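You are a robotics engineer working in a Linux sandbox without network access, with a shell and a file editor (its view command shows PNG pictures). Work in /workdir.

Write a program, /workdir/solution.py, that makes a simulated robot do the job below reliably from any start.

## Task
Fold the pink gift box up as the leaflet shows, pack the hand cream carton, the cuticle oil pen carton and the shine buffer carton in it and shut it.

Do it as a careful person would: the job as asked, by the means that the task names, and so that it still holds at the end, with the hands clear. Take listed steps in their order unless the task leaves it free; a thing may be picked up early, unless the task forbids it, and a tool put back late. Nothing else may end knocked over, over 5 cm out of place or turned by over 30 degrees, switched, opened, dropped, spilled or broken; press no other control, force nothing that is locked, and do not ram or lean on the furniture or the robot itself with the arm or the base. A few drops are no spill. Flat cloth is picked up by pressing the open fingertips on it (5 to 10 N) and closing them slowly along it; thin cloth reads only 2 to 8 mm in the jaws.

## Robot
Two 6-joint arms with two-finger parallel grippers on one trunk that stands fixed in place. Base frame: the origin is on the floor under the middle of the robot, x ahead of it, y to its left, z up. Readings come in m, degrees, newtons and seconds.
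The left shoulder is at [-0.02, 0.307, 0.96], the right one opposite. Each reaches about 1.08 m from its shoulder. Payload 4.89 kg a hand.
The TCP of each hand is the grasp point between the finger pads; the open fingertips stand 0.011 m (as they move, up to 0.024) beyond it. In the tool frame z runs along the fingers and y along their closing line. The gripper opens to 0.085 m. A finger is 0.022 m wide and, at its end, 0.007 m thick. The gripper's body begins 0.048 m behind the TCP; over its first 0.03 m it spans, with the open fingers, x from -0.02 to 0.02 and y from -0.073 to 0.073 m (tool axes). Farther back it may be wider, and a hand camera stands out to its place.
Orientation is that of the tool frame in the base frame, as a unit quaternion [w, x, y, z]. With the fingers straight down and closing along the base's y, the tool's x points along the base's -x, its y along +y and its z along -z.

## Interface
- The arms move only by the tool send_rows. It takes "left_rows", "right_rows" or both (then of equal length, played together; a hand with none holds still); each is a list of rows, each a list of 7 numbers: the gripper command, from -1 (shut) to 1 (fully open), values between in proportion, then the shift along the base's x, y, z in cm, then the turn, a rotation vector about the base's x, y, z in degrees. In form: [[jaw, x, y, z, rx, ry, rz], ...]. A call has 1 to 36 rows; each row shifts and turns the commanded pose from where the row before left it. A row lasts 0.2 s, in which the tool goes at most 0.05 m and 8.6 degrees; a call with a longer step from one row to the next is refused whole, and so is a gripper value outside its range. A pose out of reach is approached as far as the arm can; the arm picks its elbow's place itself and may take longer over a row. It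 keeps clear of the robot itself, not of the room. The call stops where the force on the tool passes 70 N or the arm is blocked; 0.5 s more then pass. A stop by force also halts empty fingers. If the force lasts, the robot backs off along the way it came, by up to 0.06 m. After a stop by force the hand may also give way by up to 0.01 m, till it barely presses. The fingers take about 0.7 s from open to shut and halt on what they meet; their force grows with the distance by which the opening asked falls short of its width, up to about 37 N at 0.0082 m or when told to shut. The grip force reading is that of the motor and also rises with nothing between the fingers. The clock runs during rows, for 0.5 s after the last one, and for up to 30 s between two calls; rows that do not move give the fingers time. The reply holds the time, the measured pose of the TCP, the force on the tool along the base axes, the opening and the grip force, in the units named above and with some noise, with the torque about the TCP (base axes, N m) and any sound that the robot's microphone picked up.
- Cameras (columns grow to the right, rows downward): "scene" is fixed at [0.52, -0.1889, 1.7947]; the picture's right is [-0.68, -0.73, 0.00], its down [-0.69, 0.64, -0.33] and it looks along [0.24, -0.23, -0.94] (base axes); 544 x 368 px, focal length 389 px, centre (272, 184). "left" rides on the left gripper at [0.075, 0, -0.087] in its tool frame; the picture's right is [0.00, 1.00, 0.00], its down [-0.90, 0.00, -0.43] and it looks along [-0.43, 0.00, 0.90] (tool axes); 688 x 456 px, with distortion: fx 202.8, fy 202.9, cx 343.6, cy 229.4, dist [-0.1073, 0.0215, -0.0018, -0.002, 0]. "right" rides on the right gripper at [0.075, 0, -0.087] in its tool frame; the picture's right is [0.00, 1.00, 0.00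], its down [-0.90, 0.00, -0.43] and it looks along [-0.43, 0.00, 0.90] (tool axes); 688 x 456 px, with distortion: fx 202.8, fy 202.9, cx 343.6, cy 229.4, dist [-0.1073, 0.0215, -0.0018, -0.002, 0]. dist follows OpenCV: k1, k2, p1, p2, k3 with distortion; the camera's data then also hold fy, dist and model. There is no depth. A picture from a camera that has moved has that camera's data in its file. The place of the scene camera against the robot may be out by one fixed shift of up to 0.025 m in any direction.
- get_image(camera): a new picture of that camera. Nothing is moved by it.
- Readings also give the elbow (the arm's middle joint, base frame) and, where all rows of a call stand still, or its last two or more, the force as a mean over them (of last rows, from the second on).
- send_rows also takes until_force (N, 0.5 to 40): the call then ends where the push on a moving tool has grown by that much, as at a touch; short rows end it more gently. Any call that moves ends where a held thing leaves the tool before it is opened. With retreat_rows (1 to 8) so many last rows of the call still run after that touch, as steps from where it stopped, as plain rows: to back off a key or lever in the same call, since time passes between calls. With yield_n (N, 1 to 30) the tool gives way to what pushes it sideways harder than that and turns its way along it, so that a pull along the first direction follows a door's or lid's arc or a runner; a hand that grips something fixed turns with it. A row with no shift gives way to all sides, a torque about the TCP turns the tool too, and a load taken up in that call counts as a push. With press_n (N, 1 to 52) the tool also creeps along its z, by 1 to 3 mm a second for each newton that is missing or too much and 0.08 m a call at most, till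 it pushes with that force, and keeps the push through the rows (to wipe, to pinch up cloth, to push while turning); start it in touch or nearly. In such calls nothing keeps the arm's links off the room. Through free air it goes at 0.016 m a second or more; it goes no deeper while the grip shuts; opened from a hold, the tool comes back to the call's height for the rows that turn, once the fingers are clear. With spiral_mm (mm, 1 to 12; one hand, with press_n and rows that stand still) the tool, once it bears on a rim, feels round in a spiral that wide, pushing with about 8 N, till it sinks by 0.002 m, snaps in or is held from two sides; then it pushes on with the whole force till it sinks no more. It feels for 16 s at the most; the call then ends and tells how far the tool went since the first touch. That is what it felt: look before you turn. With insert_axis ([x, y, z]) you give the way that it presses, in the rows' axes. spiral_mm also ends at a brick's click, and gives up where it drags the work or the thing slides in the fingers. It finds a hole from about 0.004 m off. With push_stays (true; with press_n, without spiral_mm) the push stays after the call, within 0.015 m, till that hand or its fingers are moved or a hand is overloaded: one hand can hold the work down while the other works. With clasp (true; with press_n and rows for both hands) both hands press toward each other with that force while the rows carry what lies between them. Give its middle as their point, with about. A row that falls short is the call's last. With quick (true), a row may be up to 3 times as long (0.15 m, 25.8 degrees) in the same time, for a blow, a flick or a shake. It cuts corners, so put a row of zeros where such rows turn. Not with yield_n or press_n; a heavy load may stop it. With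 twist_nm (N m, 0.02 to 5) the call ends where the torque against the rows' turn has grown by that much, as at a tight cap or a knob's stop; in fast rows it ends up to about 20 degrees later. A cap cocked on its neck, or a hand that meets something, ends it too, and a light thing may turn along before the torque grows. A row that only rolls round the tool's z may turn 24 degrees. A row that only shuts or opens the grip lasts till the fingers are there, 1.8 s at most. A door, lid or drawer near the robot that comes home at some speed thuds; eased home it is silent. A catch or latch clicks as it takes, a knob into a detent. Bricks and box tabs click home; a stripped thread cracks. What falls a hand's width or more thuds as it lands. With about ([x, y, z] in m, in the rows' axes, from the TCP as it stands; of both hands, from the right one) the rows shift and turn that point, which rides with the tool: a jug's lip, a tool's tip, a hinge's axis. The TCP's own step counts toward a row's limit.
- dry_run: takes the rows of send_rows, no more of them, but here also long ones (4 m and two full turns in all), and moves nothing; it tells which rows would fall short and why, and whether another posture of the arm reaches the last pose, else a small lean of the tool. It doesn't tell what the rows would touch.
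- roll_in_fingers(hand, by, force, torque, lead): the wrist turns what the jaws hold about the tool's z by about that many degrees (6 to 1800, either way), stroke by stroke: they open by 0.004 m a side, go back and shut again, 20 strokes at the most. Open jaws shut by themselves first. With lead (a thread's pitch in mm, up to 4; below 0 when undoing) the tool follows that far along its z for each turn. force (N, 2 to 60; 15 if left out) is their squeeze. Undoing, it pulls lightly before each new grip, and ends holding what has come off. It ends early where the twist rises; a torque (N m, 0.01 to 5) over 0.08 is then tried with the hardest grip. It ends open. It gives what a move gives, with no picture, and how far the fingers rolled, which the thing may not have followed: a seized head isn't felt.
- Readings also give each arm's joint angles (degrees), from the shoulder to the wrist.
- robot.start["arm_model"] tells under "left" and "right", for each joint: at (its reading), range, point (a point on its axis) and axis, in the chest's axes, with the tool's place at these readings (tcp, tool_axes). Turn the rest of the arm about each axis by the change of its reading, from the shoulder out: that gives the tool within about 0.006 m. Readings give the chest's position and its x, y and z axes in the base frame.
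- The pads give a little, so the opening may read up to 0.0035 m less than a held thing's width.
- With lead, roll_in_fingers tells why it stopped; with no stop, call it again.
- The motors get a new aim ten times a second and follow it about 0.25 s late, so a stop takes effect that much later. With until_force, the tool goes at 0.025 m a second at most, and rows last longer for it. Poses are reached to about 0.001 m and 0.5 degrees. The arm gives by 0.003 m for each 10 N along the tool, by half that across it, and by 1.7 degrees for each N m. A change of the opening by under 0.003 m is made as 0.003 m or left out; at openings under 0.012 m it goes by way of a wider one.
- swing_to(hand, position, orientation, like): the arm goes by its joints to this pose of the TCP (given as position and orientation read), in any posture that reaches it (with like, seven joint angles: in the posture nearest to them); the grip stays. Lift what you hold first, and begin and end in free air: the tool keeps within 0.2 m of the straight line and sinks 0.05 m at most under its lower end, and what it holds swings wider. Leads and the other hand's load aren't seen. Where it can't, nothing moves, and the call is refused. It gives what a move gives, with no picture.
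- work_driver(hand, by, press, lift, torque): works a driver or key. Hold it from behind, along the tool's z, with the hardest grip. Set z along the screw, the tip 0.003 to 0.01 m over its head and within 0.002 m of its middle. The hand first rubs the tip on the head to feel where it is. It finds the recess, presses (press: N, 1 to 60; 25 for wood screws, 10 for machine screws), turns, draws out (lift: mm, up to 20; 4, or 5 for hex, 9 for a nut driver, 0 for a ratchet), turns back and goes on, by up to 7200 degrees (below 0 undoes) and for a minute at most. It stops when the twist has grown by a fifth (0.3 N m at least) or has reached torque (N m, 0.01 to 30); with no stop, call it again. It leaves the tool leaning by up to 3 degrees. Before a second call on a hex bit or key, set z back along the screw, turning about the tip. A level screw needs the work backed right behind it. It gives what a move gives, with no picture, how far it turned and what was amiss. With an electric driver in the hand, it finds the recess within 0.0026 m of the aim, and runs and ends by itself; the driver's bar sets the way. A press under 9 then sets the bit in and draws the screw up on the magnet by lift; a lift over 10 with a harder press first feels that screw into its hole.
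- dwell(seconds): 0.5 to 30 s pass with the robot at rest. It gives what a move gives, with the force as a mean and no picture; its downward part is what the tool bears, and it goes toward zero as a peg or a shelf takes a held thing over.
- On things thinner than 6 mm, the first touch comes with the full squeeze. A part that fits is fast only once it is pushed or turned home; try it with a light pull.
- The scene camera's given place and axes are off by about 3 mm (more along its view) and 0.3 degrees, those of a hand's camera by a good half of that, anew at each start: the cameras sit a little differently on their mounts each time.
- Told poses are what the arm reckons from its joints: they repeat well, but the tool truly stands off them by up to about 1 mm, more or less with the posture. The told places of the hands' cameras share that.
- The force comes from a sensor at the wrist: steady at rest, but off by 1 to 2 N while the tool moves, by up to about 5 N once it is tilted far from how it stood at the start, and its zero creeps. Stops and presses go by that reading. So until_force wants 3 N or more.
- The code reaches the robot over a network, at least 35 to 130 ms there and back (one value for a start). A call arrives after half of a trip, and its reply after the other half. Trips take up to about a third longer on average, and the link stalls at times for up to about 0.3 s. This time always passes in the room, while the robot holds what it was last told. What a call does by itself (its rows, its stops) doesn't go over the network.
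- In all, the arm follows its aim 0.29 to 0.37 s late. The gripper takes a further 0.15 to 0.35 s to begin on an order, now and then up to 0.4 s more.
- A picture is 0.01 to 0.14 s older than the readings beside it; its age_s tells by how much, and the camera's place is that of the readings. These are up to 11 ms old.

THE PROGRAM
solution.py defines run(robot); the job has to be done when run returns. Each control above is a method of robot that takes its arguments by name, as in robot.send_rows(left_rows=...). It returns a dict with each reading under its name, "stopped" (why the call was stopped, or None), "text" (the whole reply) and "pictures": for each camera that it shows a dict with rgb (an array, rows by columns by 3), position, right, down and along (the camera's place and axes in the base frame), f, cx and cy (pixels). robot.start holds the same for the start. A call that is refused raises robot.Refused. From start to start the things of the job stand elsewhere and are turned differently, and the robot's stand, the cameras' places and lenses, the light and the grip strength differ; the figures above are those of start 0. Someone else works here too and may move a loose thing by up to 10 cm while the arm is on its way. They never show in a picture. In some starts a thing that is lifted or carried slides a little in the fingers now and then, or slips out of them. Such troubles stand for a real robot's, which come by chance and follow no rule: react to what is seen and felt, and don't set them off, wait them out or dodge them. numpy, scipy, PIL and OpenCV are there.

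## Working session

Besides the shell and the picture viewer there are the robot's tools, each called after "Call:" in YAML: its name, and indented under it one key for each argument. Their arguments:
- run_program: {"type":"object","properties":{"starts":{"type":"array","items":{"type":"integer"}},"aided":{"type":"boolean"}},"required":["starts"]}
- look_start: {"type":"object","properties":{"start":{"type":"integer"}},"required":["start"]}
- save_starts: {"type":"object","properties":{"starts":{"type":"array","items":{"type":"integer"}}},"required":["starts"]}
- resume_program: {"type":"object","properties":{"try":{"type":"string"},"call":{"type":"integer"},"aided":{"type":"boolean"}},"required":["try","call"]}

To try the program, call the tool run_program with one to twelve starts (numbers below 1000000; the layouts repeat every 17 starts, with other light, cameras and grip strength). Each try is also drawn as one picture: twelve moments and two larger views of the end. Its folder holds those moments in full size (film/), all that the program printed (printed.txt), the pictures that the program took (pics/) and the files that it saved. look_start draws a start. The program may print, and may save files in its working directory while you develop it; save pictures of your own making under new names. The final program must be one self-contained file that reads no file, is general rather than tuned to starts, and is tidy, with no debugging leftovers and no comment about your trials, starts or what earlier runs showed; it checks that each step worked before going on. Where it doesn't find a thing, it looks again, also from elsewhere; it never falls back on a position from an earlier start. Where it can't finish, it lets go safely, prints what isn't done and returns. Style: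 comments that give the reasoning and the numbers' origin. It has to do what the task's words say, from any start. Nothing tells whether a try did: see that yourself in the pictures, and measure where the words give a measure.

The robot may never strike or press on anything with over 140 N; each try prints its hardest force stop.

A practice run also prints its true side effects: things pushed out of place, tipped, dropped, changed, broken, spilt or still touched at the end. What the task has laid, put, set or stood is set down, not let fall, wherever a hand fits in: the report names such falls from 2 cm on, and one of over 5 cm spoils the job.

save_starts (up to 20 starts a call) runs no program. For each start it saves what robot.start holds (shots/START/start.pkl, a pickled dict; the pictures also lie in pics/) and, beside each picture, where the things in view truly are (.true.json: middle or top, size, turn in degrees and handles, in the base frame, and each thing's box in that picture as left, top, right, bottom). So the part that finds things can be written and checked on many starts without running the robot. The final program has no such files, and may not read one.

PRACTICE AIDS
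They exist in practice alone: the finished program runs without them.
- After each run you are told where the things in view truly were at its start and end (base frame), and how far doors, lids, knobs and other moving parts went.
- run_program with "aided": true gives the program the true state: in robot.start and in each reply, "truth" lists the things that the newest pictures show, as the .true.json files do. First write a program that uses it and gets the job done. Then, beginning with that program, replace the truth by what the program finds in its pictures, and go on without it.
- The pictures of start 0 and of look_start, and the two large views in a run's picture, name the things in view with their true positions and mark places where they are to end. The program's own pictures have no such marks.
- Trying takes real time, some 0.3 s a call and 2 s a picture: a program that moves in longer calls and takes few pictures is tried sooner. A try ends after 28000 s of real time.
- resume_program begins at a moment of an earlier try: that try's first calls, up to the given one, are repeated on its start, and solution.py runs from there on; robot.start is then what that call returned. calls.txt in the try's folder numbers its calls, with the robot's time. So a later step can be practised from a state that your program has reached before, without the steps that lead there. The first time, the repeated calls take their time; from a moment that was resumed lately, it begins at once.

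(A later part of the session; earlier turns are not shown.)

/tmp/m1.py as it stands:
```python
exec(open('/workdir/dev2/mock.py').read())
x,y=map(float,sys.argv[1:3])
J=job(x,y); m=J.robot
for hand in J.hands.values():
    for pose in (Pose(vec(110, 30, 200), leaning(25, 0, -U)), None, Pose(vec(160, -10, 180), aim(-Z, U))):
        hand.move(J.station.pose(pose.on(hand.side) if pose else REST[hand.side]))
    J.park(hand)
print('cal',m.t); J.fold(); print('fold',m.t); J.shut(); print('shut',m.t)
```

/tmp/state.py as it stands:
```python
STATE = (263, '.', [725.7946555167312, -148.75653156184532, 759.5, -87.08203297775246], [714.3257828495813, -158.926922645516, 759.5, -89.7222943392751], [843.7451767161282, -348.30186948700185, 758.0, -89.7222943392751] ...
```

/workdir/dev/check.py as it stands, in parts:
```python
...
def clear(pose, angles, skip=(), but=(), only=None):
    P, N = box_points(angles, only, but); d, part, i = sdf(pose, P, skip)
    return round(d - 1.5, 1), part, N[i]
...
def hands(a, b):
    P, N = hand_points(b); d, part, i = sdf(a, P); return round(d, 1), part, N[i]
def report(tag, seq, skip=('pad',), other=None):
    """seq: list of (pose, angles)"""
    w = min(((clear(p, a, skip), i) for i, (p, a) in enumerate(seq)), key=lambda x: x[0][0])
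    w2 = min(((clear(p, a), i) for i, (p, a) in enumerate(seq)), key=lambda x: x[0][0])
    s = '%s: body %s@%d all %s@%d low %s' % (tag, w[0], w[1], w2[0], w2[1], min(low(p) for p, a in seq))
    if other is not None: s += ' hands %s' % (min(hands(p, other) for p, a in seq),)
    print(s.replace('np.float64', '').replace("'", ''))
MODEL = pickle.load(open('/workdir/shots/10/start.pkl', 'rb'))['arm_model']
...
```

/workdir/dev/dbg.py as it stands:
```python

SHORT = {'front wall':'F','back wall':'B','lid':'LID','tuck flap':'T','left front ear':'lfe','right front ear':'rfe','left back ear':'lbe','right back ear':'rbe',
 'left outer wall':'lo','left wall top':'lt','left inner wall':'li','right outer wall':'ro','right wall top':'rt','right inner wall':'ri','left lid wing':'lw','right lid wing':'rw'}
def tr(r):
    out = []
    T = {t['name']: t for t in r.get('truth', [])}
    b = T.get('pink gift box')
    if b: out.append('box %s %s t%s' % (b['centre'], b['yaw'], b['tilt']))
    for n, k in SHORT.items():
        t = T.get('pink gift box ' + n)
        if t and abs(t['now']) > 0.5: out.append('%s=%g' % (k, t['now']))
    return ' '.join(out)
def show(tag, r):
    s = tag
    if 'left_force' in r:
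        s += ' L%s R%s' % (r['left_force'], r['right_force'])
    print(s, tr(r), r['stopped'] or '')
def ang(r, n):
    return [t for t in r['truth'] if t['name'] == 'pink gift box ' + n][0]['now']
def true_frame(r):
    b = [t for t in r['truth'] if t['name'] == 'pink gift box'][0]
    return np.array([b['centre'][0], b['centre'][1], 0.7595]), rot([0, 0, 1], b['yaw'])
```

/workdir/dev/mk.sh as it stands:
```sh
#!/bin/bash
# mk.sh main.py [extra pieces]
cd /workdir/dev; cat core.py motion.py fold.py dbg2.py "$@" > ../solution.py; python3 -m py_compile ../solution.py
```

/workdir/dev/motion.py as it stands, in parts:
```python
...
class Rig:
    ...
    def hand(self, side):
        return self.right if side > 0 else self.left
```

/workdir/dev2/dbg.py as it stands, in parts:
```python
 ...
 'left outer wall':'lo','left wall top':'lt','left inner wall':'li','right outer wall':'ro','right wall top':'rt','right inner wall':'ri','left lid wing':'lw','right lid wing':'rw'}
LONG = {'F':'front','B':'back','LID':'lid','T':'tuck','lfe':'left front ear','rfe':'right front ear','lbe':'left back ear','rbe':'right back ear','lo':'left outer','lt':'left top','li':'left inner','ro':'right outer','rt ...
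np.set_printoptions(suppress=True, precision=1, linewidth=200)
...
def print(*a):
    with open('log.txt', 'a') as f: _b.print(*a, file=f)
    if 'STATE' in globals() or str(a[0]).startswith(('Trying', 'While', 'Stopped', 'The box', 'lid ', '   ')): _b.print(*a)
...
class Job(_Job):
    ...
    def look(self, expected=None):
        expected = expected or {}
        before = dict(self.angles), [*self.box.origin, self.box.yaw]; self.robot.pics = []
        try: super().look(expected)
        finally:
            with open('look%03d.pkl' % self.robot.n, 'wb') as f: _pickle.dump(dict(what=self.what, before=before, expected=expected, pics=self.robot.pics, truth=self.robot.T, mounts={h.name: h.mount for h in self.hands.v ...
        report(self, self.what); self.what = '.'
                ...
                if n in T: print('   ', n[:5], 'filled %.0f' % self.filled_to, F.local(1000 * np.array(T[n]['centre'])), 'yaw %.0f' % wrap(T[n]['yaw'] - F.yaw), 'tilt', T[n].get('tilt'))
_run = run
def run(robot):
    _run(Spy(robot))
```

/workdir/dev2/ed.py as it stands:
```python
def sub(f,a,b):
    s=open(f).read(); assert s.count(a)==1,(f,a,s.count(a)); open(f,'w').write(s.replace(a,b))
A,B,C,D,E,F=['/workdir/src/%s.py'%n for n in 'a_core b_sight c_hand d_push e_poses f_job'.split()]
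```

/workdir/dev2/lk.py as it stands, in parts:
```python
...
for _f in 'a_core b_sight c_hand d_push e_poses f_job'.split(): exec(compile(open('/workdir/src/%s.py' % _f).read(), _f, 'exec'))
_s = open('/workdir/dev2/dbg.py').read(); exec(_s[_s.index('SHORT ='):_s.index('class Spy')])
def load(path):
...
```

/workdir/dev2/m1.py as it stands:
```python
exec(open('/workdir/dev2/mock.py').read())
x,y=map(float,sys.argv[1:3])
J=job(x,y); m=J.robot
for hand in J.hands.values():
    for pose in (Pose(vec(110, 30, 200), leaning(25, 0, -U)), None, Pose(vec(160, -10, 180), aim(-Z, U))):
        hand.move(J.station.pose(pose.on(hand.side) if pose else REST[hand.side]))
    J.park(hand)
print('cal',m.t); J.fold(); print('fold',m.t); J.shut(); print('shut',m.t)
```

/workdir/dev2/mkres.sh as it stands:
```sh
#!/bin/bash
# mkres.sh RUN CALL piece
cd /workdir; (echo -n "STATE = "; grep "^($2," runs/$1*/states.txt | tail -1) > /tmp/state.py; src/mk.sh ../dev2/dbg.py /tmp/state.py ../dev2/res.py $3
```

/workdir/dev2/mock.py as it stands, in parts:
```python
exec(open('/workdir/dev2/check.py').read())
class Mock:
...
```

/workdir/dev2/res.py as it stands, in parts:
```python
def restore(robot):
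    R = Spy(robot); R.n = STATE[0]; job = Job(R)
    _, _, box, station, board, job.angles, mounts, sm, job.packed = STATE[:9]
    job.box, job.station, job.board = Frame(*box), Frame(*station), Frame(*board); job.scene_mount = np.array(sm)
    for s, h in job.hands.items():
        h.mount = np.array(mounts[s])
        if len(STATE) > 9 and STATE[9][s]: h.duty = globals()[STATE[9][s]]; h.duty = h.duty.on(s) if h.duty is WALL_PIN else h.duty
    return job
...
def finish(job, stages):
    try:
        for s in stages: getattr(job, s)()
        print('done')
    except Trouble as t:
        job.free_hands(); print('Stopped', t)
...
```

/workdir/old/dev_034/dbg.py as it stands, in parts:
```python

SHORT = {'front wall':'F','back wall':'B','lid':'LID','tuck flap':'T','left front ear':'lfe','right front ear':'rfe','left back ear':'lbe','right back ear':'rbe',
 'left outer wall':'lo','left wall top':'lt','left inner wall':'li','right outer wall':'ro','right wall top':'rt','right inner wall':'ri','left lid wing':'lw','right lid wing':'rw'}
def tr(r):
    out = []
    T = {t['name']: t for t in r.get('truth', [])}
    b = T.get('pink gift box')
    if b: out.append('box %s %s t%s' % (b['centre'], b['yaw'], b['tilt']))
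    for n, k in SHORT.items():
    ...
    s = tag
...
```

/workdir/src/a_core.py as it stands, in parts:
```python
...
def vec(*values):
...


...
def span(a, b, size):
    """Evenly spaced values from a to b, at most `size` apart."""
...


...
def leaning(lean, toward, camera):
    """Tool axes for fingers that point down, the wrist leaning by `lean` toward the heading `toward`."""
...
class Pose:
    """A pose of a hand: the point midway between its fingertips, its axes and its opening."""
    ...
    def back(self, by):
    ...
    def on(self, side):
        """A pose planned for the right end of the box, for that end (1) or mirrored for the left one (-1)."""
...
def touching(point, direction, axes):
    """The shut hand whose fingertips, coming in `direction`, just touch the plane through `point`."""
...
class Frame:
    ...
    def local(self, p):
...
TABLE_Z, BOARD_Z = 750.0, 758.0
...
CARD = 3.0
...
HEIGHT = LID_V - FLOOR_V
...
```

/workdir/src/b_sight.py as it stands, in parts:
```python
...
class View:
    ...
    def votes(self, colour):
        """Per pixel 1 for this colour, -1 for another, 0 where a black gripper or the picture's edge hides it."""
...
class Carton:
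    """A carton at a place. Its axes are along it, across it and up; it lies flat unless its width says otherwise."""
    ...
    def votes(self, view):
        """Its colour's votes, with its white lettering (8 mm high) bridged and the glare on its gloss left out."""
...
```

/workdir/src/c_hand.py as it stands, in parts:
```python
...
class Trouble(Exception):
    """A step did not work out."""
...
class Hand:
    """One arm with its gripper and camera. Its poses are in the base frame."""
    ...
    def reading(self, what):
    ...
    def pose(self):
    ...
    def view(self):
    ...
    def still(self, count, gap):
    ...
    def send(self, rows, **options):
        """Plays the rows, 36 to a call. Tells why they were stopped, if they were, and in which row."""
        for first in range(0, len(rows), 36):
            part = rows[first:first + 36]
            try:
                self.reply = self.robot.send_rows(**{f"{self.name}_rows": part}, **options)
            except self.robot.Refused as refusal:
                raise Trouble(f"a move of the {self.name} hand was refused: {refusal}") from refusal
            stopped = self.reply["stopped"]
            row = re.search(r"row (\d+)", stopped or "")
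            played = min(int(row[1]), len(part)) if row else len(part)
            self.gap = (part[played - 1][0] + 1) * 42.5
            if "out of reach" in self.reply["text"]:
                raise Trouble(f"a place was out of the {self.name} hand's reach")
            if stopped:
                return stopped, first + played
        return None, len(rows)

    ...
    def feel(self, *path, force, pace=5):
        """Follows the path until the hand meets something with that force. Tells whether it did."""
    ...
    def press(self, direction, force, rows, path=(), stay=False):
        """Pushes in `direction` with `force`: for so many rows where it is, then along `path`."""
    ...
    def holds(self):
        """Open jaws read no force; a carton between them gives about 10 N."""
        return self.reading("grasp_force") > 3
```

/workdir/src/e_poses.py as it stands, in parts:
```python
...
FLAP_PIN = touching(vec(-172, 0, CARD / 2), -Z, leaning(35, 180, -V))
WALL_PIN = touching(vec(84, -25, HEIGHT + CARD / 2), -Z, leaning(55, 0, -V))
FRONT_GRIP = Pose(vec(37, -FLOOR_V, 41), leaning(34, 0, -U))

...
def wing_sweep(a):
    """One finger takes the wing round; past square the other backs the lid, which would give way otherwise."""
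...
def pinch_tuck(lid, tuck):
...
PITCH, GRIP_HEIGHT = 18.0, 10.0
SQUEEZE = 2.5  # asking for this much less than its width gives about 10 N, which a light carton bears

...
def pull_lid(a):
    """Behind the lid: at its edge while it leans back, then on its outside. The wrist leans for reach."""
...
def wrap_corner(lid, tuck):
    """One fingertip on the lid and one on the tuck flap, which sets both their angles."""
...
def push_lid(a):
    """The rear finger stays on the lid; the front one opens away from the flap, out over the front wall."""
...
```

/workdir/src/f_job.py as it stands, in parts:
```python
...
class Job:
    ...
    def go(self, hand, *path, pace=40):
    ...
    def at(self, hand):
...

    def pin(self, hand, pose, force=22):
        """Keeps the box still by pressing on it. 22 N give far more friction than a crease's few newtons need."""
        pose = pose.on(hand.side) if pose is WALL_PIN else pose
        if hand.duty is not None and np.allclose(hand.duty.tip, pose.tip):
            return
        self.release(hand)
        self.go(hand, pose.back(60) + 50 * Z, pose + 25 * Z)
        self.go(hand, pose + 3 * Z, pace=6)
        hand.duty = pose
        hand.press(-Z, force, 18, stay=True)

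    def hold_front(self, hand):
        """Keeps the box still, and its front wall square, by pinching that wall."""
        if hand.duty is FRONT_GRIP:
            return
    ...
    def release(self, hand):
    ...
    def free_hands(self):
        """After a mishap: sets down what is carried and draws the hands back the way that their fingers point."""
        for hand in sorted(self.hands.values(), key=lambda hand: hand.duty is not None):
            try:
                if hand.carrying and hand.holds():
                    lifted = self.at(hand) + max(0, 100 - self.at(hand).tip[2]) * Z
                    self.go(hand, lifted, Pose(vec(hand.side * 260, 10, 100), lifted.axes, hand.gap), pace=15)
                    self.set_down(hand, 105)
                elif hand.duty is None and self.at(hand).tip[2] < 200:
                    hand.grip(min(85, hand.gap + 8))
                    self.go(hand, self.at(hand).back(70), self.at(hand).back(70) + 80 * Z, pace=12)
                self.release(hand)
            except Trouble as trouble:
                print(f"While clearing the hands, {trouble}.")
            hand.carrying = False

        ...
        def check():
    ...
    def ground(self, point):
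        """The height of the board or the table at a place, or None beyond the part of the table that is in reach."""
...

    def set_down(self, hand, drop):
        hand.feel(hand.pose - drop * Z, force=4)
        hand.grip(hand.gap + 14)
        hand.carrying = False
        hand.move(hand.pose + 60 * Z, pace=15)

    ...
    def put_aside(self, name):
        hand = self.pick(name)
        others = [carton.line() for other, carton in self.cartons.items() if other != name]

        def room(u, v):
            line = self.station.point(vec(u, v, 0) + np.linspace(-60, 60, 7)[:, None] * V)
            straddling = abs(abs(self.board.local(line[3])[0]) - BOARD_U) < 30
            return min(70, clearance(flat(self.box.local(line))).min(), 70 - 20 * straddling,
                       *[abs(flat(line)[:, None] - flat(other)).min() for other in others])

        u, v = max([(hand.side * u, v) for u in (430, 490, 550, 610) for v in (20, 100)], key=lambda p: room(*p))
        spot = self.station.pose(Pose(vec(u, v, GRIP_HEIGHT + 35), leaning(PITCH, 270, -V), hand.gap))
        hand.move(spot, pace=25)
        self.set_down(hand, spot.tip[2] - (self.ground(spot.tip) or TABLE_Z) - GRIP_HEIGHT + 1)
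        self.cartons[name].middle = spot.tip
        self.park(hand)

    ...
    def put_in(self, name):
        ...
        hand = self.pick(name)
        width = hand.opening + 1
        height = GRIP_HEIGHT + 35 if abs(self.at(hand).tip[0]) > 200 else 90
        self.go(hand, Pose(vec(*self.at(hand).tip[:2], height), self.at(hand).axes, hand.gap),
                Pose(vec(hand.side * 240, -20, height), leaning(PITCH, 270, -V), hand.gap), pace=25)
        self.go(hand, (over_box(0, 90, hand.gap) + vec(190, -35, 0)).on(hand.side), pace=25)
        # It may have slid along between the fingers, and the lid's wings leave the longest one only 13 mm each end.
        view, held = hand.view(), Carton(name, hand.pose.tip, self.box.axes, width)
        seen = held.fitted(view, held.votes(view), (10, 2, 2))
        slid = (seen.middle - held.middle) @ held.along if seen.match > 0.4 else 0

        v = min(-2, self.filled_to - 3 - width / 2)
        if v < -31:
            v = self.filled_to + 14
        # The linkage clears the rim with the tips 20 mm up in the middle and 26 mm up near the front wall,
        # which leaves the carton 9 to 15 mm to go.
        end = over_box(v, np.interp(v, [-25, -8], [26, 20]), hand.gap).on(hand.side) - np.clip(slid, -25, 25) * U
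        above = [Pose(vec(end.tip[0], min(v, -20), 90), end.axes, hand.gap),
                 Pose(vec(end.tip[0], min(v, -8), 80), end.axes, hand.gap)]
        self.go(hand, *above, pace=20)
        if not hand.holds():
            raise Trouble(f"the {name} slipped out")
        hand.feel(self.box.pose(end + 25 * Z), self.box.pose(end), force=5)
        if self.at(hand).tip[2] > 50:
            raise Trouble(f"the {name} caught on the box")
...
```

```bash
cd /workdir; cat > /tmp/p.py <<'EOF'

def run(robot):
    J = restore(robot); hand = J.right
    def S(tag): print(tag, 'L', J.at(J.left).tip, J.box.axes.T @ np.array(hand.reply['left_force']), 'R', J.at(hand).tip, J.box.axes.T @ hand.reading('force'), 'gap %.0f' % hand.opening, ang(J, 'LID', 'T'))
    S('state'); J.left.view(); hand.view()
    J.release(J.left); J.look(); J.pin(J.left, WALL_PIN); hand.reply = J.left.reply; S('pinned'); J.left.view()
    bend = 122; path = [wrap_corner(50, a) for a in span(40, bend, 8)] + [wrap_corner(a, bend) for a in span(53, 63, 3)]
    J.go(hand, path[0] + vec(60, 0, 120), path[0] + 70 * Z); J.go(hand, path[0], pace=8); S('at'); J.left.view(); hand.view()
    for i in range(0, len(path), 4):
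        hand.feel(*map(J.box.pose, path[i:i + 4]), force=14); S('part %d' % i)
    J.left.view(); hand.view()
EOF
dev2/mkres.sh 048_start7 402 /tmp/p.py;  sed -n 392,436p runs/048_start7/calls.txt | tr '\n' ';' | sed 's/send_rows//g'; python3 dev2/lk.py 048_start7:402 048_start7:416
```

```text
1584 ../solution.py
392 841.6 s get_image;393 845.7 s ;394 847.2 s ;395 851.5 s ;396 853.5 s ;397 855.6 s ;398 863.5 s ;399 869.9 s ;400 871.6 s ;401 874.5 s ;402 874.5 s get_image;403 881.3 s ;404 884.0 s ;405 890.0 s ;406 892.7 s ;407 896.2 s ;408 897.8 s ;409 899.1 s ;410 900.6 s ;411 902.2 s ;412 904.5 s ;413 907.5 s ;414 907.6 s get_image;415 907.8 s get_image;416 911.3 s get_image;417 923.8 s ;418 923.9 s get_image;419 926.7 s ;420 929.4 s ;421 930.8 s ;422 935.1 s ;423 939.6 s ;424 942.0 s ;425 948.1 s ;426 950.0 s ;427 953.4 s ;428 955.1 s ;429 957.2 s ;430 958.6 s ;431 960.3 s ;432 962.7 s ;433 965.8 s ;434 965.8 s get_image;435 966.0 s get_image;436 969.1 s get_image;048_start7:402 {'lid': (38, 39), 'tuck': (55, 54), 'front': (102, 90), 'back': (92, 91)} share 0.98
048_start7:416 {'lid': (52, 51), 'tuck': (45, 43), 'front': (102, 90), 'back': (91, 91)} share 0.98
```

View /tmp/a.png

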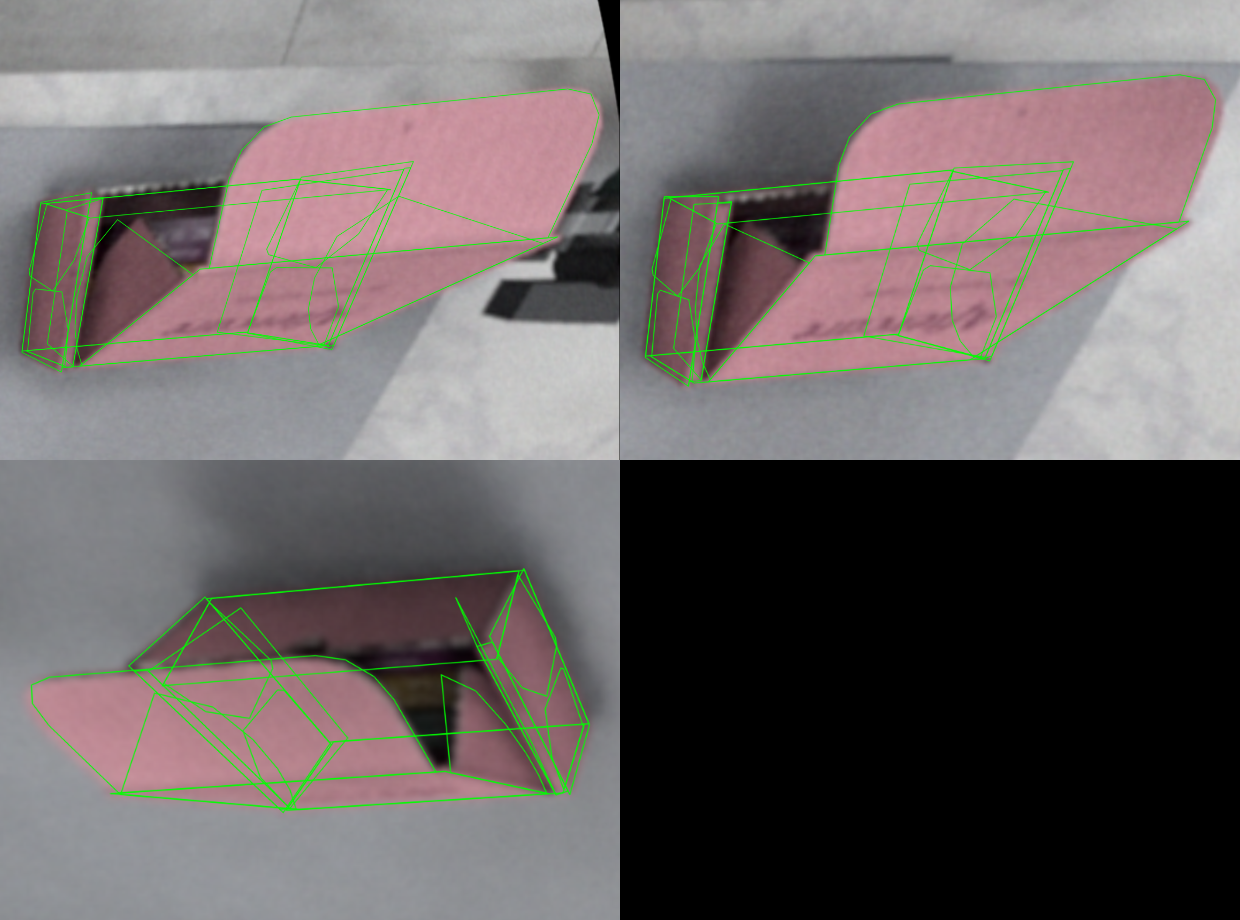

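Call:
resume_program:
  try: "048_start7"
  call: 402
  aided: true

```text
start 7: the program ran to its end; ended at 909 s after 30 calls; force stops 0; side effects: gift flap is still touched; gift left side is still touched; gift left roll is still touched; picture: runs/049_start7/film.png
truly, at the start (base frame, m): pink gift box middle [0.794, -0.209, 0.759], turned -133.0 degrees; hand cream carton middle [0.684, 0.059, 0.767], turned 123.0 degrees; pink gift box inside top [0.797, -0.212, 0.761], turned -133.0 degrees; cuticle oil pen carton middle [0.71, -0.63, 0.766], turned 178.0 degrees; shine buffer carton middle [0.853, -0.659, 0.766], turned 98.0 degrees; pink gift box right inner wall middle [0.666, -0.344, 0.759], turned to -0.0 degrees (shut 90.0, open 0.0); pink gift box front wall middle [0.734, -0.153, 0.759], turned to 0.0 degrees (shut 90.0, open 0.0); pink gift box right wall top middle [0.689, -0.32, 0.759], turned to -0.0 degrees (shut 90.0, open 0.0); pink gift box left front ear middle [0.809, -0.076, 0.759], turned to -0.0 degrees (shut 90.0, open 0.0); pink gift box right front ear middle [0.661, -0.232, 0.759], turned to -0.0 degrees (shut 90.0, open 0.0); pink gift box right outer wall middle [0.712, -0.296, 0.759], turned to 0.0 degrees (shut 90.0, open 0.0); pink gift box right back ear middle [0.779, -0.343, 0.759], turned to 0.0 degrees (shut 90.0, open 0.0)
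truly, at the end (base frame, m): pink gift box middle [0.725, -0.134, 0.759], turned -86.0 degrees; cuticle oil pen carton middle [0.733, -0.133, 0.769], turned -86.0 degrees; shine buffer carton middle [0.706, -0.133, 0.769], turned -88.0 degrees; pink gift box tuck flap middle [0.691, -0.136, 0.838], turned to 119.4 degrees (shut 90.0, open 0.0); pink gift box left wall top middle [0.72, -0.049, 0.821], turned to 86.6 degrees (shut 90.0, open 0.0); pink gift box left lid wing middle [0.719, -0.059, 0.823], turned to 95.5 degrees (shut 90.0, open 0.0); pink gift box left outer wall middle [0.72, -0.045, 0.79], turned to 89.5 degrees (shut 90.0, open 0.0); pink gift box lid middle [0.734, -0.133, 0.843], turned to 65.2 degrees (shut 90.0, open 0.0); pink gift box left inner wall middle [0.72, -0.053, 0.791], turned to 92.7 degrees (shut 90.0, open 0.0); pink gift box front wall middle [0.674, -0.137, 0.79], turned to 89.9 degrees (shut 90.0, open 0.0); pink gift box right lid wing middle [0.729, -0.208, 0.823], turned to 96.1 degrees (shut 90.0, open 0.0); pink gift box right wall top middle [0.731, -0.219, 0.821], turned to 83.0 degrees (shut 90.0, open 0.0); pink gift box right inner wall middle [0.731, -0.215, 0.792], turned to 96.2 degrees (shut 90.0, open 0.0); pink gift box back wall middle [0.778, -0.13, 0.79], turned to 88.4 degrees (shut 90.0, open 0.0); pink gift box right outer wall middle [0.731, -0.222, 0.79], turned to 89.6 degrees (shut 90.0, open 0.0); gift board middle [0.844, -0.294, 0.754], turned -91.0 degrees
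truly, parts that move: pink gift box right inner wall turns from 90 (shut) to 0 (open) degrees: -0 at the start, -0 to 109.9 on the way, 96.2 at the end; pink gift box front wall turns from 90 (shut) to 0 (open) degrees: 0 at the start, -2.9 to 143.6 on the way, 89.9 at the end; pink gift box right wall top turns from 90 (shut) to 0 (open) degrees: -0 at the start, -0 to 83 on the way, 83 at the end; pink gift box left front ear turns from 90 (shut) to 0 (open) degrees: -0 at the start, -14.9 to 90 on the way, 89.4 at the end; pink gift box right front ear turns from 90 (shut) to 0 (open) degrees: -0 at the start, -14.9 to 90 on the way, 89.4 at the end; pink gift box right outer wall turns from 90 (shut) to 0 (open) degrees: 0 at the start, 0 to 90.4 on the way, 89.6 at the end; pink gift box right back ear turns from 90 (shut) to 0 (open) degrees: 0 at the start, -23.7 to 90 on the way, 89.4 at the end; pink gift box right lid wing turns from 90 (shut) to 0 (open) degrees: 0 at the start, 0 to 170 on the way, 96.1 at the end
state L [-91.4 -19.5   3.5] [ 0.9 -2.9 21.6] R [257.9  36.8 239.3] [-0.3 -0.7  0.1] gap 0 LID 39 T 54 box [0.725, -0.134, 0.759] -86.0
 #410 t880 (726,-134,-86.6) err(1,0,-0.6) F 99/90 B 91/91 LID 39/39 T 55/54 lfe 88/89 rfe 87/89 lbe 86/90 rbe 89 lo 90/90 lt 69/87 li 82/93 ro 90/90 rt 88/83 ri 81/96 lw 108/96 rw 81/96
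pinned L [-83.1 -24.9  64.1] [ 1.6 -3.7 21.5] R [256.3  37.5 239.5] [-0.3 -0.8  0.1] gap 0 LID 39 T 54 box [0.725, -0.134, 0.759] -86.0
at L [-83.1 -24.9  64.1] [ 0.8 -1.1 21.6] R [ -1.3 -33.1 118.6] [ 0.2 -0.3  0.1] gap 55 LID 48 T 54 box [0.725, -0.134, 0.759] -86.0
part 0 L [-83.1 -24.9  64.1] [ 0.8 -1.5 21.6] R [  0.3 -32.7 111.7] [ 0.  -1.5  0.7] gap 51 LID 49 T 62 box [0.725, -0.134, 0.759] -86.0
part 4 L [-83.1 -24.9  64.1] [ 1.1 -0.8 21.4] R [ -0.5 -27.8 106.3] [-1.5 -2.5  1.3] gap 42 LID 50 T 88 box [0.725, -0.134, 0.759] -86.0
part 8 L [-83.1 -24.9  64.1] [ 1.5 -0.4 21.6] R [  0.3 -18.7 101.3] [-2.  -2.9  1.7] gap 33 LID 53 T 118 box [0.725, -0.134, 0.759] -86.0
part 12 L [-83.1 -24.9  64.1] [ 1.2 -1.  21.8] R [  0.6 -26.1  87.3] [-0.5 -3.3  1.5] gap 33 LID 64 T 117 box [0.725, -0.134, 0.759] -86.0
part 16 L [-83.1 -24.9  64.1] [ 1.3 -0.6 21.4] R [  0.4 -25.8  85.5] [ 0.3 -3.5  2. ] gap 33 LID 65 T 119 box [0.725, -0.134, 0.759] -86.0
```

```bash
cd /workdir; sed -n 273,294p runs/048_start15/calls.txt | tr '\n' ';' | sed 's/send_rows//g'; echo;  sed -n 327,357p runs/048_start15/calls.txt | tr '\n' ';' | sed 's/send_rows//g'; echo; grep -n "heard\|stop" runs/048_start15/log.txt runs/048_start6/log.txt runs/048_start14/log.txt runs/048_start9/log.txt | grep -v click | cut -c1-120;  sed -n 28,52p runs/048_start14/calls.txt | tr '\n' ';' | sed 's/send_rows//g'; head -14 runs/048_start14/log.txt
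```

```text
273 648.6 s get_image;274 653.2 s get_image;275 653.3 s get_image;276 653.5 s get_image;277 655.5 s ;278 657.4 s ;279 657.5 s get_image;280 658.7 s ;281 658.8 s get_image;282 659.8 s ;283 662.1 s ;284 663.3 s ;285 665.0 s ;286 666.2 s ;287 669.5 s ;288 672.2 s ;289 675.4 s ;290 675.4 s get_image;291 677.5 s ;292 679.3 s ;293 679.4 s get_image;294 679.5 s get_image;
327 731.8 s get_image;328 733.1 s get_image;329 733.3 s get_image;330 735.3 s ;331 736.7 s ;332 736.7 s get_image;333 737.9 s ;334 737.9 s get_image;335 739.0 s ;336 741.9 s ;337 743.4 s ;338 745.0 s ;339 748.9 s ;340 751.9 s ;341 752.0 s get_image;342 755.0 s ;343 756.3 s ;344 759.5 s ;345 763.2 s ;346 765.6 s ;347 765.7 s get_image;348 767.5 s ;349 771.2 s ;350 772.8 s ;351 774.9 s ;352 776.5 s ;353 776.6 s get_image;354 777.9 s ;355 779.8 s ;356 779.8 s get_image;357 780.0 s get_image;
runs/048_start15/log.txt:16:  stop 16 (right hand): the force on the tool changed by  #110
runs/048_start15/log.txt:29:  stop 2 (right hand): the force on the tool changed by a #225
runs/048_start6/log.txt:16:  stop 12 (right hand): the force on the tool changed by  #116
runs/048_start14/log.txt:18:  stop 14 (right hand): the force on the tool changed by  #127
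runs/048_start14/log.txt:31:  stop 3 (right hand): the force on the tool changed by a #242
runs/048_start14/log.txt:48:  stop 12 (right hand): the force on the tool changed by  #369
runs/048_start9/log.txt:18:  stop 17 (right hand): the force on the tool changed by  #134
runs/048_start9/log.txt:31:  stop 3 (right hand): the force on the tool changed by a #249
runs/048_start9/log.txt:36:  stop 20 (left hand): the held thing left the tool; the  #267
runs/048_start9/log.txt:45:  stop 7 (right hand): the force on the tool changed by a #341
28 46.0 s ;29 46.0 s get_image;30 46.2 s get_image;31 46.9 s get_image;32 47.0 s get_image;33 47.1 s get_image;34 47.3 s get_image;35 48.8 s ;36 49.9 s ;37 49.9 s get_image;38 51.1 s ;39 51.1 s get_image;40 52.1 s ;41 54.3 s ;42 55.6 s ;43 57.0 s ;44 58.7 s ;45 60.0 s ;46 63.2 s ;47 65.3 s ;48 65.3 s get_image;49 66.8 s ;50 67.9 s ;51 67.9 s get_image;52 68.9 s ; #8 t5 (824,-273,-75.2) err(-0,4,-0.2)
mount right [ 0.1 -0.   4.8] [ 2. -1.  1.]
. #17 t21 (825,-276,-75.2) err(1,1,-0.2)
mount left [-0.4 -0.3 -1. ] [-1.  1. -1.]
. #30 t46 (825,-276,-75.2) err(1,1,-0.2)
found hand  [-241.   63.] 0.96 err [2. 3.]
found cutic [445. 147.] 0.99 err [ 2. -0.]
found shine [407.  -1.] 0.98 err [2. 7.]
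Trying to move the hand cream carton aside: the hand cream carton did not come up.
found hand  [-184.   48.] 0.96 err [3. 3.]
found hand  [-431.   22.] 0.96 err [1. 2.]
move the shine buffer carton aside #67 t85 (825,-276,-75.2) err(1,1,-0.2)
push the blank to the board's edge #78 t100 (815,-248,-80.6) err(1,2,0.4)
. #89 t120 (782,-146,-85.9) err(0,1,0.1)
```

```bash
cd /workdir; cat > /tmp/p.py <<'EOF'

def run(robot):
    J = restore(robot); hand = J.right; hand.gap = 19.5
    print(robot.start['text'][:900])
    for i in range(5):
        hand.view(); t = J.robot.T['cuticle oil pen carton']
        print(J.at(hand).tip, 'gap %.1f' % hand.opening, 'grasp', hand.reading('grasp_force'), J.box.local(1000 * np.array(t['centre'])), t['tilt'])
        hand.send(hand.still(2, 19.5 if i < 2 else 16))
EOF
dev2/mkres.sh 048_start15 327 /tmp/p.py
```

```text
1581 ../solution.py
```

Call:
resume_program:
  try: "048_start15"
  call: 342
  aided: true

```text
start 15: the program ran to its end; ended at 761 s after 10 calls; force stops 0; side effects: gift oil is still touched; picture: runs/050_start15/film.png
truly, at the start (base frame, m): pink gift box middle [0.763, -0.264, 0.759], turned -91.0 degrees; hand cream carton middle [0.846, 0.059, 0.767], turned 28.0 degrees; pink gift box inside top [0.767, -0.264, 0.761], turned -91.0 degrees; cuticle oil pen carton middle [0.89, -0.652, 0.766], turned -177.0 degrees; shine buffer carton middle [0.912, -0.568, 0.766], turned 97.0 degrees; pink gift box left inner wall middle [0.768, -0.079, 0.759], turned to -0.0 degrees (shut 90.0, open 0.0); pink gift box left wall top middle [0.767, -0.112, 0.759], turned to -0.0 degrees (shut 90.0, open 0.0); pink gift box left front ear middle [0.685, -0.155, 0.759], turned to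 -0.0 degrees (shut 90.0, open 0.0); pink gift box left outer wall middle [0.766, -0.145, 0.759], turned to 0.0 degrees (shut 90.0, open 0.0); pink gift box right front ear middle [0.68, -0.37, 0.759], turned to -0.0 degrees (shut 90.0, open 0.0); pink gift box right inner wall middle [0.759, -0.45, 0.759], turned to -0.0 degrees (shut 90.0, open 0.0); pink gift box right wall top middle [0.76, -0.417, 0.759], turned to -0.0 degrees (shut 90.0, open 0.0); pink gift box left back ear middle [0.846, -0.159, 0.759], turned to 0.0 degrees (shut 90.0, open 0.0); pink gift box right outer wall middle [0.76, -0.383, 0.759], turned to 0.0 degrees (shut 90.0, open 0.0); pink gift box front wall middle [0.682, -0.262, 0.759], turned to 0.0 degrees (shut 90.0, open 0.0); pink gift box left lid wing middle [0.928, -0.169, 0.759], turned to 0.0 degrees (shut 90.0, open 0.0)
truly, at the end (base frame, m): pink gift box middle [0.726, -0.135, 0.759], turned -88.0 degrees; hand cream carton middle [0.76, -0.134, 0.77], turned -87.0 degrees; pink gift box inside top [0.73, -0.135, 0.761], turned -88.0 degrees; cuticle oil pen carton middle [0.718, -0.135, 0.837], turned -87.0 degrees; shine buffer carton middle [0.912, -0.568, 0.766], turned 97.0 degrees; pink gift box lid middle [0.802, -0.132, 0.864], turned to -29.2 degrees (shut 90.0, open 0.0); pink gift box front wall middle [0.675, -0.137, 0.79], turned to 90.1 degrees (shut 90.0, open 0.0); pink gift box right wall top middle [0.73, -0.22, 0.821], turned to 82.8 degrees (shut 90.0, open 0.0); pink gift box right lid wing middle [0.786, -0.207, 0.875], turned to 95.4 degrees (shut 90.0, open 0.0); pink gift box back wall middle [0.778, -0.133, 0.79], turned to 89.9 degrees (shut 90.0, open 0.0); pink gift box left wall top middle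 [0.723, -0.05, 0.821], turned to 84.3 degrees (shut 90.0, open 0.0); pink gift box right inner wall middle [0.729, -0.216, 0.792], turned to 96.5 degrees (shut 90.0, open 0.0); pink gift box left lid wing middle [0.78, -0.059, 0.875], turned to 97.4 degrees (shut 90.0, open 0.0); pink gift box right outer wall middle [0.73, -0.223, 0.79], turned to 89.6 degrees (shut 90.0, open 0.0); pink gift box right front ear middle [0.701, -0.221, 0.789], turned to 89.5 degrees (shut 90.0, open 0.0); pink gift box left inner wall middle [0.723, -0.054, 0.792], turned to 95.0 degrees (shut 90.0, open 0.0)
truly, parts that move: pink gift box left inner wall turns from 90 (shut) to 0 (open) degrees: -0 at the start, -0 to 110 on the way, 95 at the end; pink gift box left wall top turns from 90 (shut) to 0 (open) degrees: -0 at the start, -0.3 to 85.3 on the way, 84.3 at the end; pink gift box left front ear turns from 90 (shut) to 0 (open) degrees: -0 at the start, -10.7 to 90 on the way, 89.4 at the end; pink gift box left outer wall turns from 90 (shut) to 0 (open) degrees: 0 at the start, 0 to 90.4 on the way, 89.6 at the end; pink gift box right front ear turns from 90 (shut) to 0 (open) degrees: -0 at the start, -10.7 to 90 on the way, 89.5 at the end; pink gift box right inner wall turns from 90 (shut) to 0 (open) degrees: -0 at the start, -0 to 109.5 on the way, 96.5 at the end; pink gift box right wall top turns from 90 (shut) to 0 (open) degrees: -0 at the start, -0 to 90.3 on the way, 82.8 at the end; pink gift box left back ear turns from 90 (shut) to 0 (open) degrees: 0 at the start, -27.8 to 90 on the way, 89.4 at the end
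t: 755.0
left_position: [0.6394, 0.0843, 1.0216]
left_orientation: [0.219, 0.01, 0.976, -0.003]
left_force: [0.8, 0.8, 0.4]
left_moment: [-0.13, 0.12, -0.05]
left_finger_gap: 0.0
left_grasp_force: 17.3
left_joint angles: [21.6, 16.4, 0.0, 99.1, 139.4, 98.5, 18.6]
left_elbow: [0.169, 0.3689, 1.368]
right_position: [0.7176, -0.1416, 0.8631]
right_orientation: [-0.107, 0.715, -0.682, -0.114]
right_force: [-1.3, 2.3, 1.1]
right_moment: [-0.37, -0.21, -0.05]
right_finger_gap: 0.022
right_grasp_force: 3.5
right_joint angles: [6.0, 36.0, 0.0, 86.7, 123.6, 72.0, -86.6]
right_elbow: [0.3079, -0.387, 1.3042]
right joints allow a turn about the tool's z of: [260.0, -80.0]
chest position: [0.0001, -0.0001, 0.9599]
chest axes: [[1.0, 0.0001, 0.0], [-0.0001, 1.0, 0.0], [0.0, 0.0, 1.0]]
[-1.8 -8.5 80.5] gap 22.0 grasp 3.5 [-0.9 -7.8 77.5] 1
[-1.8 -8.5 80.4] gap 22.0 grasp 3.5 [-0.9 -7.8 77.5] 1
[-1.8 -8.5 80.4] gap 22.0 grasp 3.4 [-0.9 -7.8 77.5] 1
[-1.8 -8.5 80.2] gap 21.6 grasp 10.9 [-0.9 -7.8 77.5] 1
[-1.8 -8.5 80.2] gap 21.6 grasp 11.4 [-0.9 -7.8 77.5] 1
```

```bash
cd /workdir; tail -12 runs/048_start14/log.txt | head -8 | cut -c1-130; grep -h "^put" runs/048*/log.txt | awk '{print $2, $NF}' | sort | tr '\n' ' '; python3 - <<'EOF'
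exec(open('/workdir/dev2/ed.py').read())
sub(E,'''WALL_PIN = touching(vec(84, -25, HEIGHT + CARD / 2), -Z, leaning(55, 0, -V))
''','''# A side wall's top is only 10 mm wide, so the fingertips' whole end face lies across it, just clear of the lid.
WALL_PIN = Pose(vec(91.5, -25, HEIGHT), leaning(25, 345, U))
''')
sub(E,'''SQUEEZE = 2.5  # asking for this much less than its width gives about 10 N, which a light carton bears''','''SQUEEZE = 4.5  # asking for this much less than its width gives 8 to 16 N, which a light carton bears''')
sub(C,'''        """Open jaws read no force; a carton between them gives about 10 N."""
        return self.reading("grasp_force") > 3
''','''        """Empty jaws come to within about 1 mm of the opening asked for."""
        return self.opening > self.gap + 2.3
''')
sub(F,'''    def pin(self, hand, pose, force=22):
        """Keeps the box still by pressing on it. 22 N give far more friction than a crease's few newtons need."""''','''    def pin(self, hand, pose, force=25):
        """Keeps the box still by pressing on it. 25 N give far more friction than a crease's few newtons need."""''')
sub(F,'''        hand.press(-Z, force, 18, stay=True)

''','''        hand.press(-Z, force, 18, stay=True)
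        if self.at(hand).tip[2] < pose.tip[2] - 15:
            raise Trouble(f"the {hand.name} hand slid off the box")

''')
sub(F,'''                if hand.carrying and hand.holds():
                    lifted = self.at(hand) + max(0, 100 - self.at(hand).tip[2]) * Z
                    self.go(hand, lifted, Pose(vec(hand.side * 260, 10, 100), lifted.axes, hand.gap), pace=15)
                    self.set_down(hand, 105)
''','''                if hand.carrying:
                    now = self.at(hand)
                    if now.tip[2] > 50:  # only near the box is a carton carried that high
                        aside = Pose(vec(hand.side * 260, 10, 100), now.axes, hand.gap)
                        self.go(hand, now + (100 - now.tip[2]) * Z, aside, aside - 50 * Z, pace=15)
                    self.set_down(hand)
''')
sub(F,'''    def set_down(self, hand, drop):
        hand.feel(hand.pose - drop * Z, force=4)
''','''    def set_down(self, hand):
        now = hand.pose
        hand.feel(now + ((self.ground(now.tip) or TABLE_Z) + GRIP_HEIGHT - 1 - now.tip[2]) * Z, force=4)
''')
sub(F,'''        self.set_down(hand, spot.tip[2] - (self.ground(spot.tip) or TABLE_Z) - GRIP_HEIGHT + 1)
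''','''        self.set_down(hand)
''')
sub(F,'''        seen = held.fitted(view, held.votes(view), (10, 2, 2))
        slid = (seen.middle - held.middle) @ held.along if seen.match > 0.4 else 0
''','''        seen = held.fitted(view, held.votes(view), (20, 2, 2))
        slid = (seen.middle - held.middle) @ held.along if seen.match > 0.4 else 0
        if abs(slid) > 25:
            raise Trouble(f"the {name} was held too near its end")
''')
sub(F,"- np.clip(slid, -25, 25) * U","- slid * U")
s=open('/workdir/dev2/dbg.py').read()
s=s.replace("_run = run\n","""_fitted = Carton.fitted
def fitted(self, view, votes, spread):
    c = _fitted(self, view, votes, spread)
    if spread[1] == 2: print(' inhand', self.name[:5], (c.middle - self.middle) @ self.axes, '%.2f' % c.match)
    return c
Carton.fitted = fitted
_holds = Hand.holds
def holds(self):
    print(' holds %.1f/%.1f %.1fN' % (self.opening, self.gap, self.reading('grasp_force'))); return _holds(self)
Hand.holds = holds
_run = run
""")
open('/workdir/dev2/dbg.py','w').write(s)
EOF
cat > /tmp/t1.py <<'EOF'
exec(open('/workdir/dev2/check.py').read())
base={'front':90,'back':90}
for s in ('left','right'):
    base.update({s+' outer':90,s+' top':90,s+' inner':90,s+' front ear':90,s+' back ear':90,s+' wing':95})
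only=['lid','tuck','right wing','front']
print('\nwing flat',[clear(p,{**base,'right wing':0},only=only) for p in (WALL_PIN,WALL_PIN+25*Z,WALL_PIN.back(60)+50*Z)])
print(min(clear(WALL_PIN,{**base,'lid':l,'tuck':t},only=only) for l in range(-60,91,10) for t in (0,50,90,120)))
L=WALL_PIN.on(-1)
for tag,ps in dict(wing=[wing_sweep(a) for a in span(-8,172,10)],pinch=[pinch_tuck(*b) for b in np.linspace((0,0),(-66,112),8)],pull=[pull_lid(a) for a in span(-42,80,10)],wrap=[wrap_corner(l,t) for l in (50,63) for t in (40,80,122)],push=[push_lid(a) for a in (66,76,90)]).items():
    print(tag,min(hands(p,L) for p in ps))
EOF
python3 /tmp/t1.py | sed 's/np.float64//g'; timeout 500 python3 dev2/m1.py 790 -145;
```

```text
put cutic {'hand ': 30.0, 'cutic': 23.1}
pack the cuticle oil pen carton #354 t766 (792,-145,-85.5) err(3,-0,-0.5) F 90/90
    cutic filled 0 [1.8 8.9 9.5] yaw -180 tilt 0
found shine [407.  -1.] 0.98 err [2. 8.]
  stop 12 (right hand): the force on the tool changed by  #369
put shine {'hand ': 30.0, 'cutic': 22.0, 'shine': 29.0}
pack the shine buffer carton #378 t801 (792,-146,-85.5) err(3,-1,-0.5)
    shine filled -45 [  2.3 -31.3  15.5] yaw -1 tilt 90
cutic 22.6} cutic 22.6} cutic 22.7} cutic 23.0} cutic 23.0} cutic 23.0} cutic 23.1} cutic 23.1} hand 29.9} hand 30.5} hand 30.5} hand 30.6} hand 30.6} hand 30.6} hand 30.6} hand 30.7} hand 30.7} shine 28.5} shine 28.5} shine 28.5} shine 28.5} shine 28.6} shine 28.6} shine 28.6} shine 29.0} shine 29.0} 
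wing flat [((14.4), 'foll1', 'front'), ((30.7), 'pad1', 'front'), ((76.2), 'foll-1', 'right wing')]
((4.2), 'pad-1', 'right wing')
wing ((143.7), 'pad-1', 'link1')
pinch ((43.1), 'block', 'block')
pull ((64.6), 'coup1', 'block')
wrap ((30.0), 'block', 'block')
push ((26.9), 'block', 'block')
cal 29.200000000000006
R start_back:365<lift the back wall [elbow, 14]
L right_back:458<lock_side:465<lock the left wall [box, 1.6, foll1, left wing]
fold 608.0000000000001
R tuck_in:656<shut the lid<shut:668 [box, -4.8, pad-1, tuck]
shut 674.6000000000001
```

```bash
cd /workdir; python3 - <<'EOF'
exec(open('/workdir/dev2/ed.py').read())
sub(E,"leaning(25, 345, U))","leaning(30, 345, U))")
sub(F,"self.filled_to - 3 - width / 2","self.filled_to - 4.5 - width / 2")
EOF
cat > /tmp/p.py <<'EOF'

def run(robot):
    J = restore(robot); J.overbend['tuck'] = 127
    pin = J.pin
    def p(hand, *a): pin(hand, *a); show(J, hand, 'pin')
    J.pin = p
    finish(J, ['shut'])
EOF
dev2/mkres.sh 048_start7 416 /tmp/p.py
```

```text
1598 ../solution.py
```

Call:
resume_program:
  try: "048_start7"
  call: 419
  aided: true

```text
start 7: the program ran to its end; ended at 977 s after 19 calls; force stops 0; side effects: none; picture: runs/051_start7/film.png
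truly, at the start (base frame, m): pink gift box middle [0.794, -0.209, 0.759], turned -133.0 degrees; hand cream carton middle [0.684, 0.059, 0.767], turned 123.0 degrees; pink gift box inside top [0.797, -0.212, 0.761], turned -133.0 degrees; cuticle oil pen carton middle [0.71, -0.63, 0.766], turned 178.0 degrees; shine buffer carton middle [0.853, -0.659, 0.766], turned 98.0 degrees; pink gift box right inner wall middle [0.666, -0.344, 0.759], turned to -0.0 degrees (shut 90.0, open 0.0); pink gift box front wall middle [0.734, -0.153, 0.759], turned to 0.0 degrees (shut 90.0, open 0.0); pink gift box right wall top middle [0.689, -0.32, 0.759], turned to -0.0 degrees (shut 90.0, open 0.0); pink gift box left front ear middle [0.809, -0.076, 0.759], turned to -0.0 degrees (shut 90.0, open 0.0); pink gift box right front ear middle [0.661, -0.232, 0.759], turned to -0.0 degrees (shut 90.0, open 0.0); pink gift box right outer wall middle [0.712, -0.296, 0.759], turned to 0.0 degrees (shut 90.0, open 0.0); pink gift box right back ear middle [0.779, -0.343, 0.759], turned to 0.0 degrees (shut 90.0, open 0.0)
truly, at the end (base frame, m): pink gift box left wall top middle [0.748, -0.047, 0.821], turned to 86.6 degrees (shut 90.0, open 0.0); pink gift box right wall top middle [0.759, -0.217, 0.821], turned to 83.0 degrees (shut 90.0, open 0.0); pink gift box left outer wall middle [0.748, -0.044, 0.79], turned to 89.6 degrees (shut 90.0, open 0.0); pink gift box right outer wall middle [0.76, -0.221, 0.79], turned to 89.6 degrees (shut 90.0, open 0.0); pink gift box left lid wing middle [0.75, -0.058, 0.796], turned to 95.5 degrees (shut 90.0, open 0.0); pink gift box left inner wall middle [0.748, -0.051, 0.791], turned to 92.8 degrees (shut 90.0, open 0.0); pink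 gift box right inner wall middle [0.759, -0.214, 0.792], turned to 96.2 degrees (shut 90.0, open 0.0); pink gift box right lid wing middle [0.76, -0.207, 0.796], turned to 96.2 degrees (shut 90.0, open 0.0); gift board middle [0.844, -0.294, 0.754], turned -91.0 degrees; pink gift box lid middle [0.754, -0.132, 0.818], turned to 91.5 degrees (shut 90.0, open 0.0); pink gift box front wall middle [0.702, -0.136, 0.79], turned to 89.3 degrees (shut 90.0, open 0.0); pink gift box tuck flap middle [0.705, -0.136, 0.789], turned to 88.1 degrees (shut 90.0, open 0.0); pink gift box back wall middle [0.804, -0.129, 0.79], turned to 91.1 degrees (shut 90.0, open 0.0); gift box leaflet middle [1.186, -0.312, 0.883], turned -88.0 degrees
truly, parts that move: pink gift box right inner wall turns from 90 (shut) to 0 (open) degrees: -0 at the start, -0 to 96.2 on the way, 96.2 at the end; pink gift box front wall turns from 90 (shut) to 0 (open) degrees: 0 at the start, 0 to 90.3 on the way, 89.3 at the end; pink gift box right wall top turns from 90 (shut) to 0 (open) degrees: -0 at the start, -0 to 83 on the way, 83 at the end; pink gift box left front ear turns from 90 (shut) to 0 (open) degrees: -0 at the start, -0 to -0 on the way, -0 at the end; pink gift box right front ear turns from 90 (shut) to 0 (open) degrees: -0 at the start, -0 to -0 on the way, -0 at the end; pink gift box right outer wall turns from 90 (shut) to 0 (open) degrees: 0 at the start, 0 to 89.6 on the way, 89.6 at the end; pink gift box right back ear turns from 90 (shut) to 0 (open) degrees: 0 at the start, 0 to 0 on the way, 0 at the end; pink gift box left outer wall turns from 90 (shut) to 0 (open) degrees: 89.6 at the start, 89.6 to 90 on the way, 89.6 at the end
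pin l [-90.3 -25.3  59. ] F [ 0.5 -4.4 24.7] gap 0.0 ([0.753, -0.132, 0.759], -86.0, 0) 
shut the lid #432 t966 (755,-133,-86.7) err(1,-1,-0.7) F 99/89 B 91/91 LID 91/92 T 94/88 lfe 88 rfe 87 lbe 86 rbe 89 lo 90/90 lt 69/87 li 82/93 ro 90/90 rt 88/83 ri 81/96 lw 108/96 rw 81/96
lid 88.9 F 89 B 91 LID 92 T 88 lo 90 lt 87 li 93 ro 90 rt 83 ri 96 lw 96 rw 96
done
```

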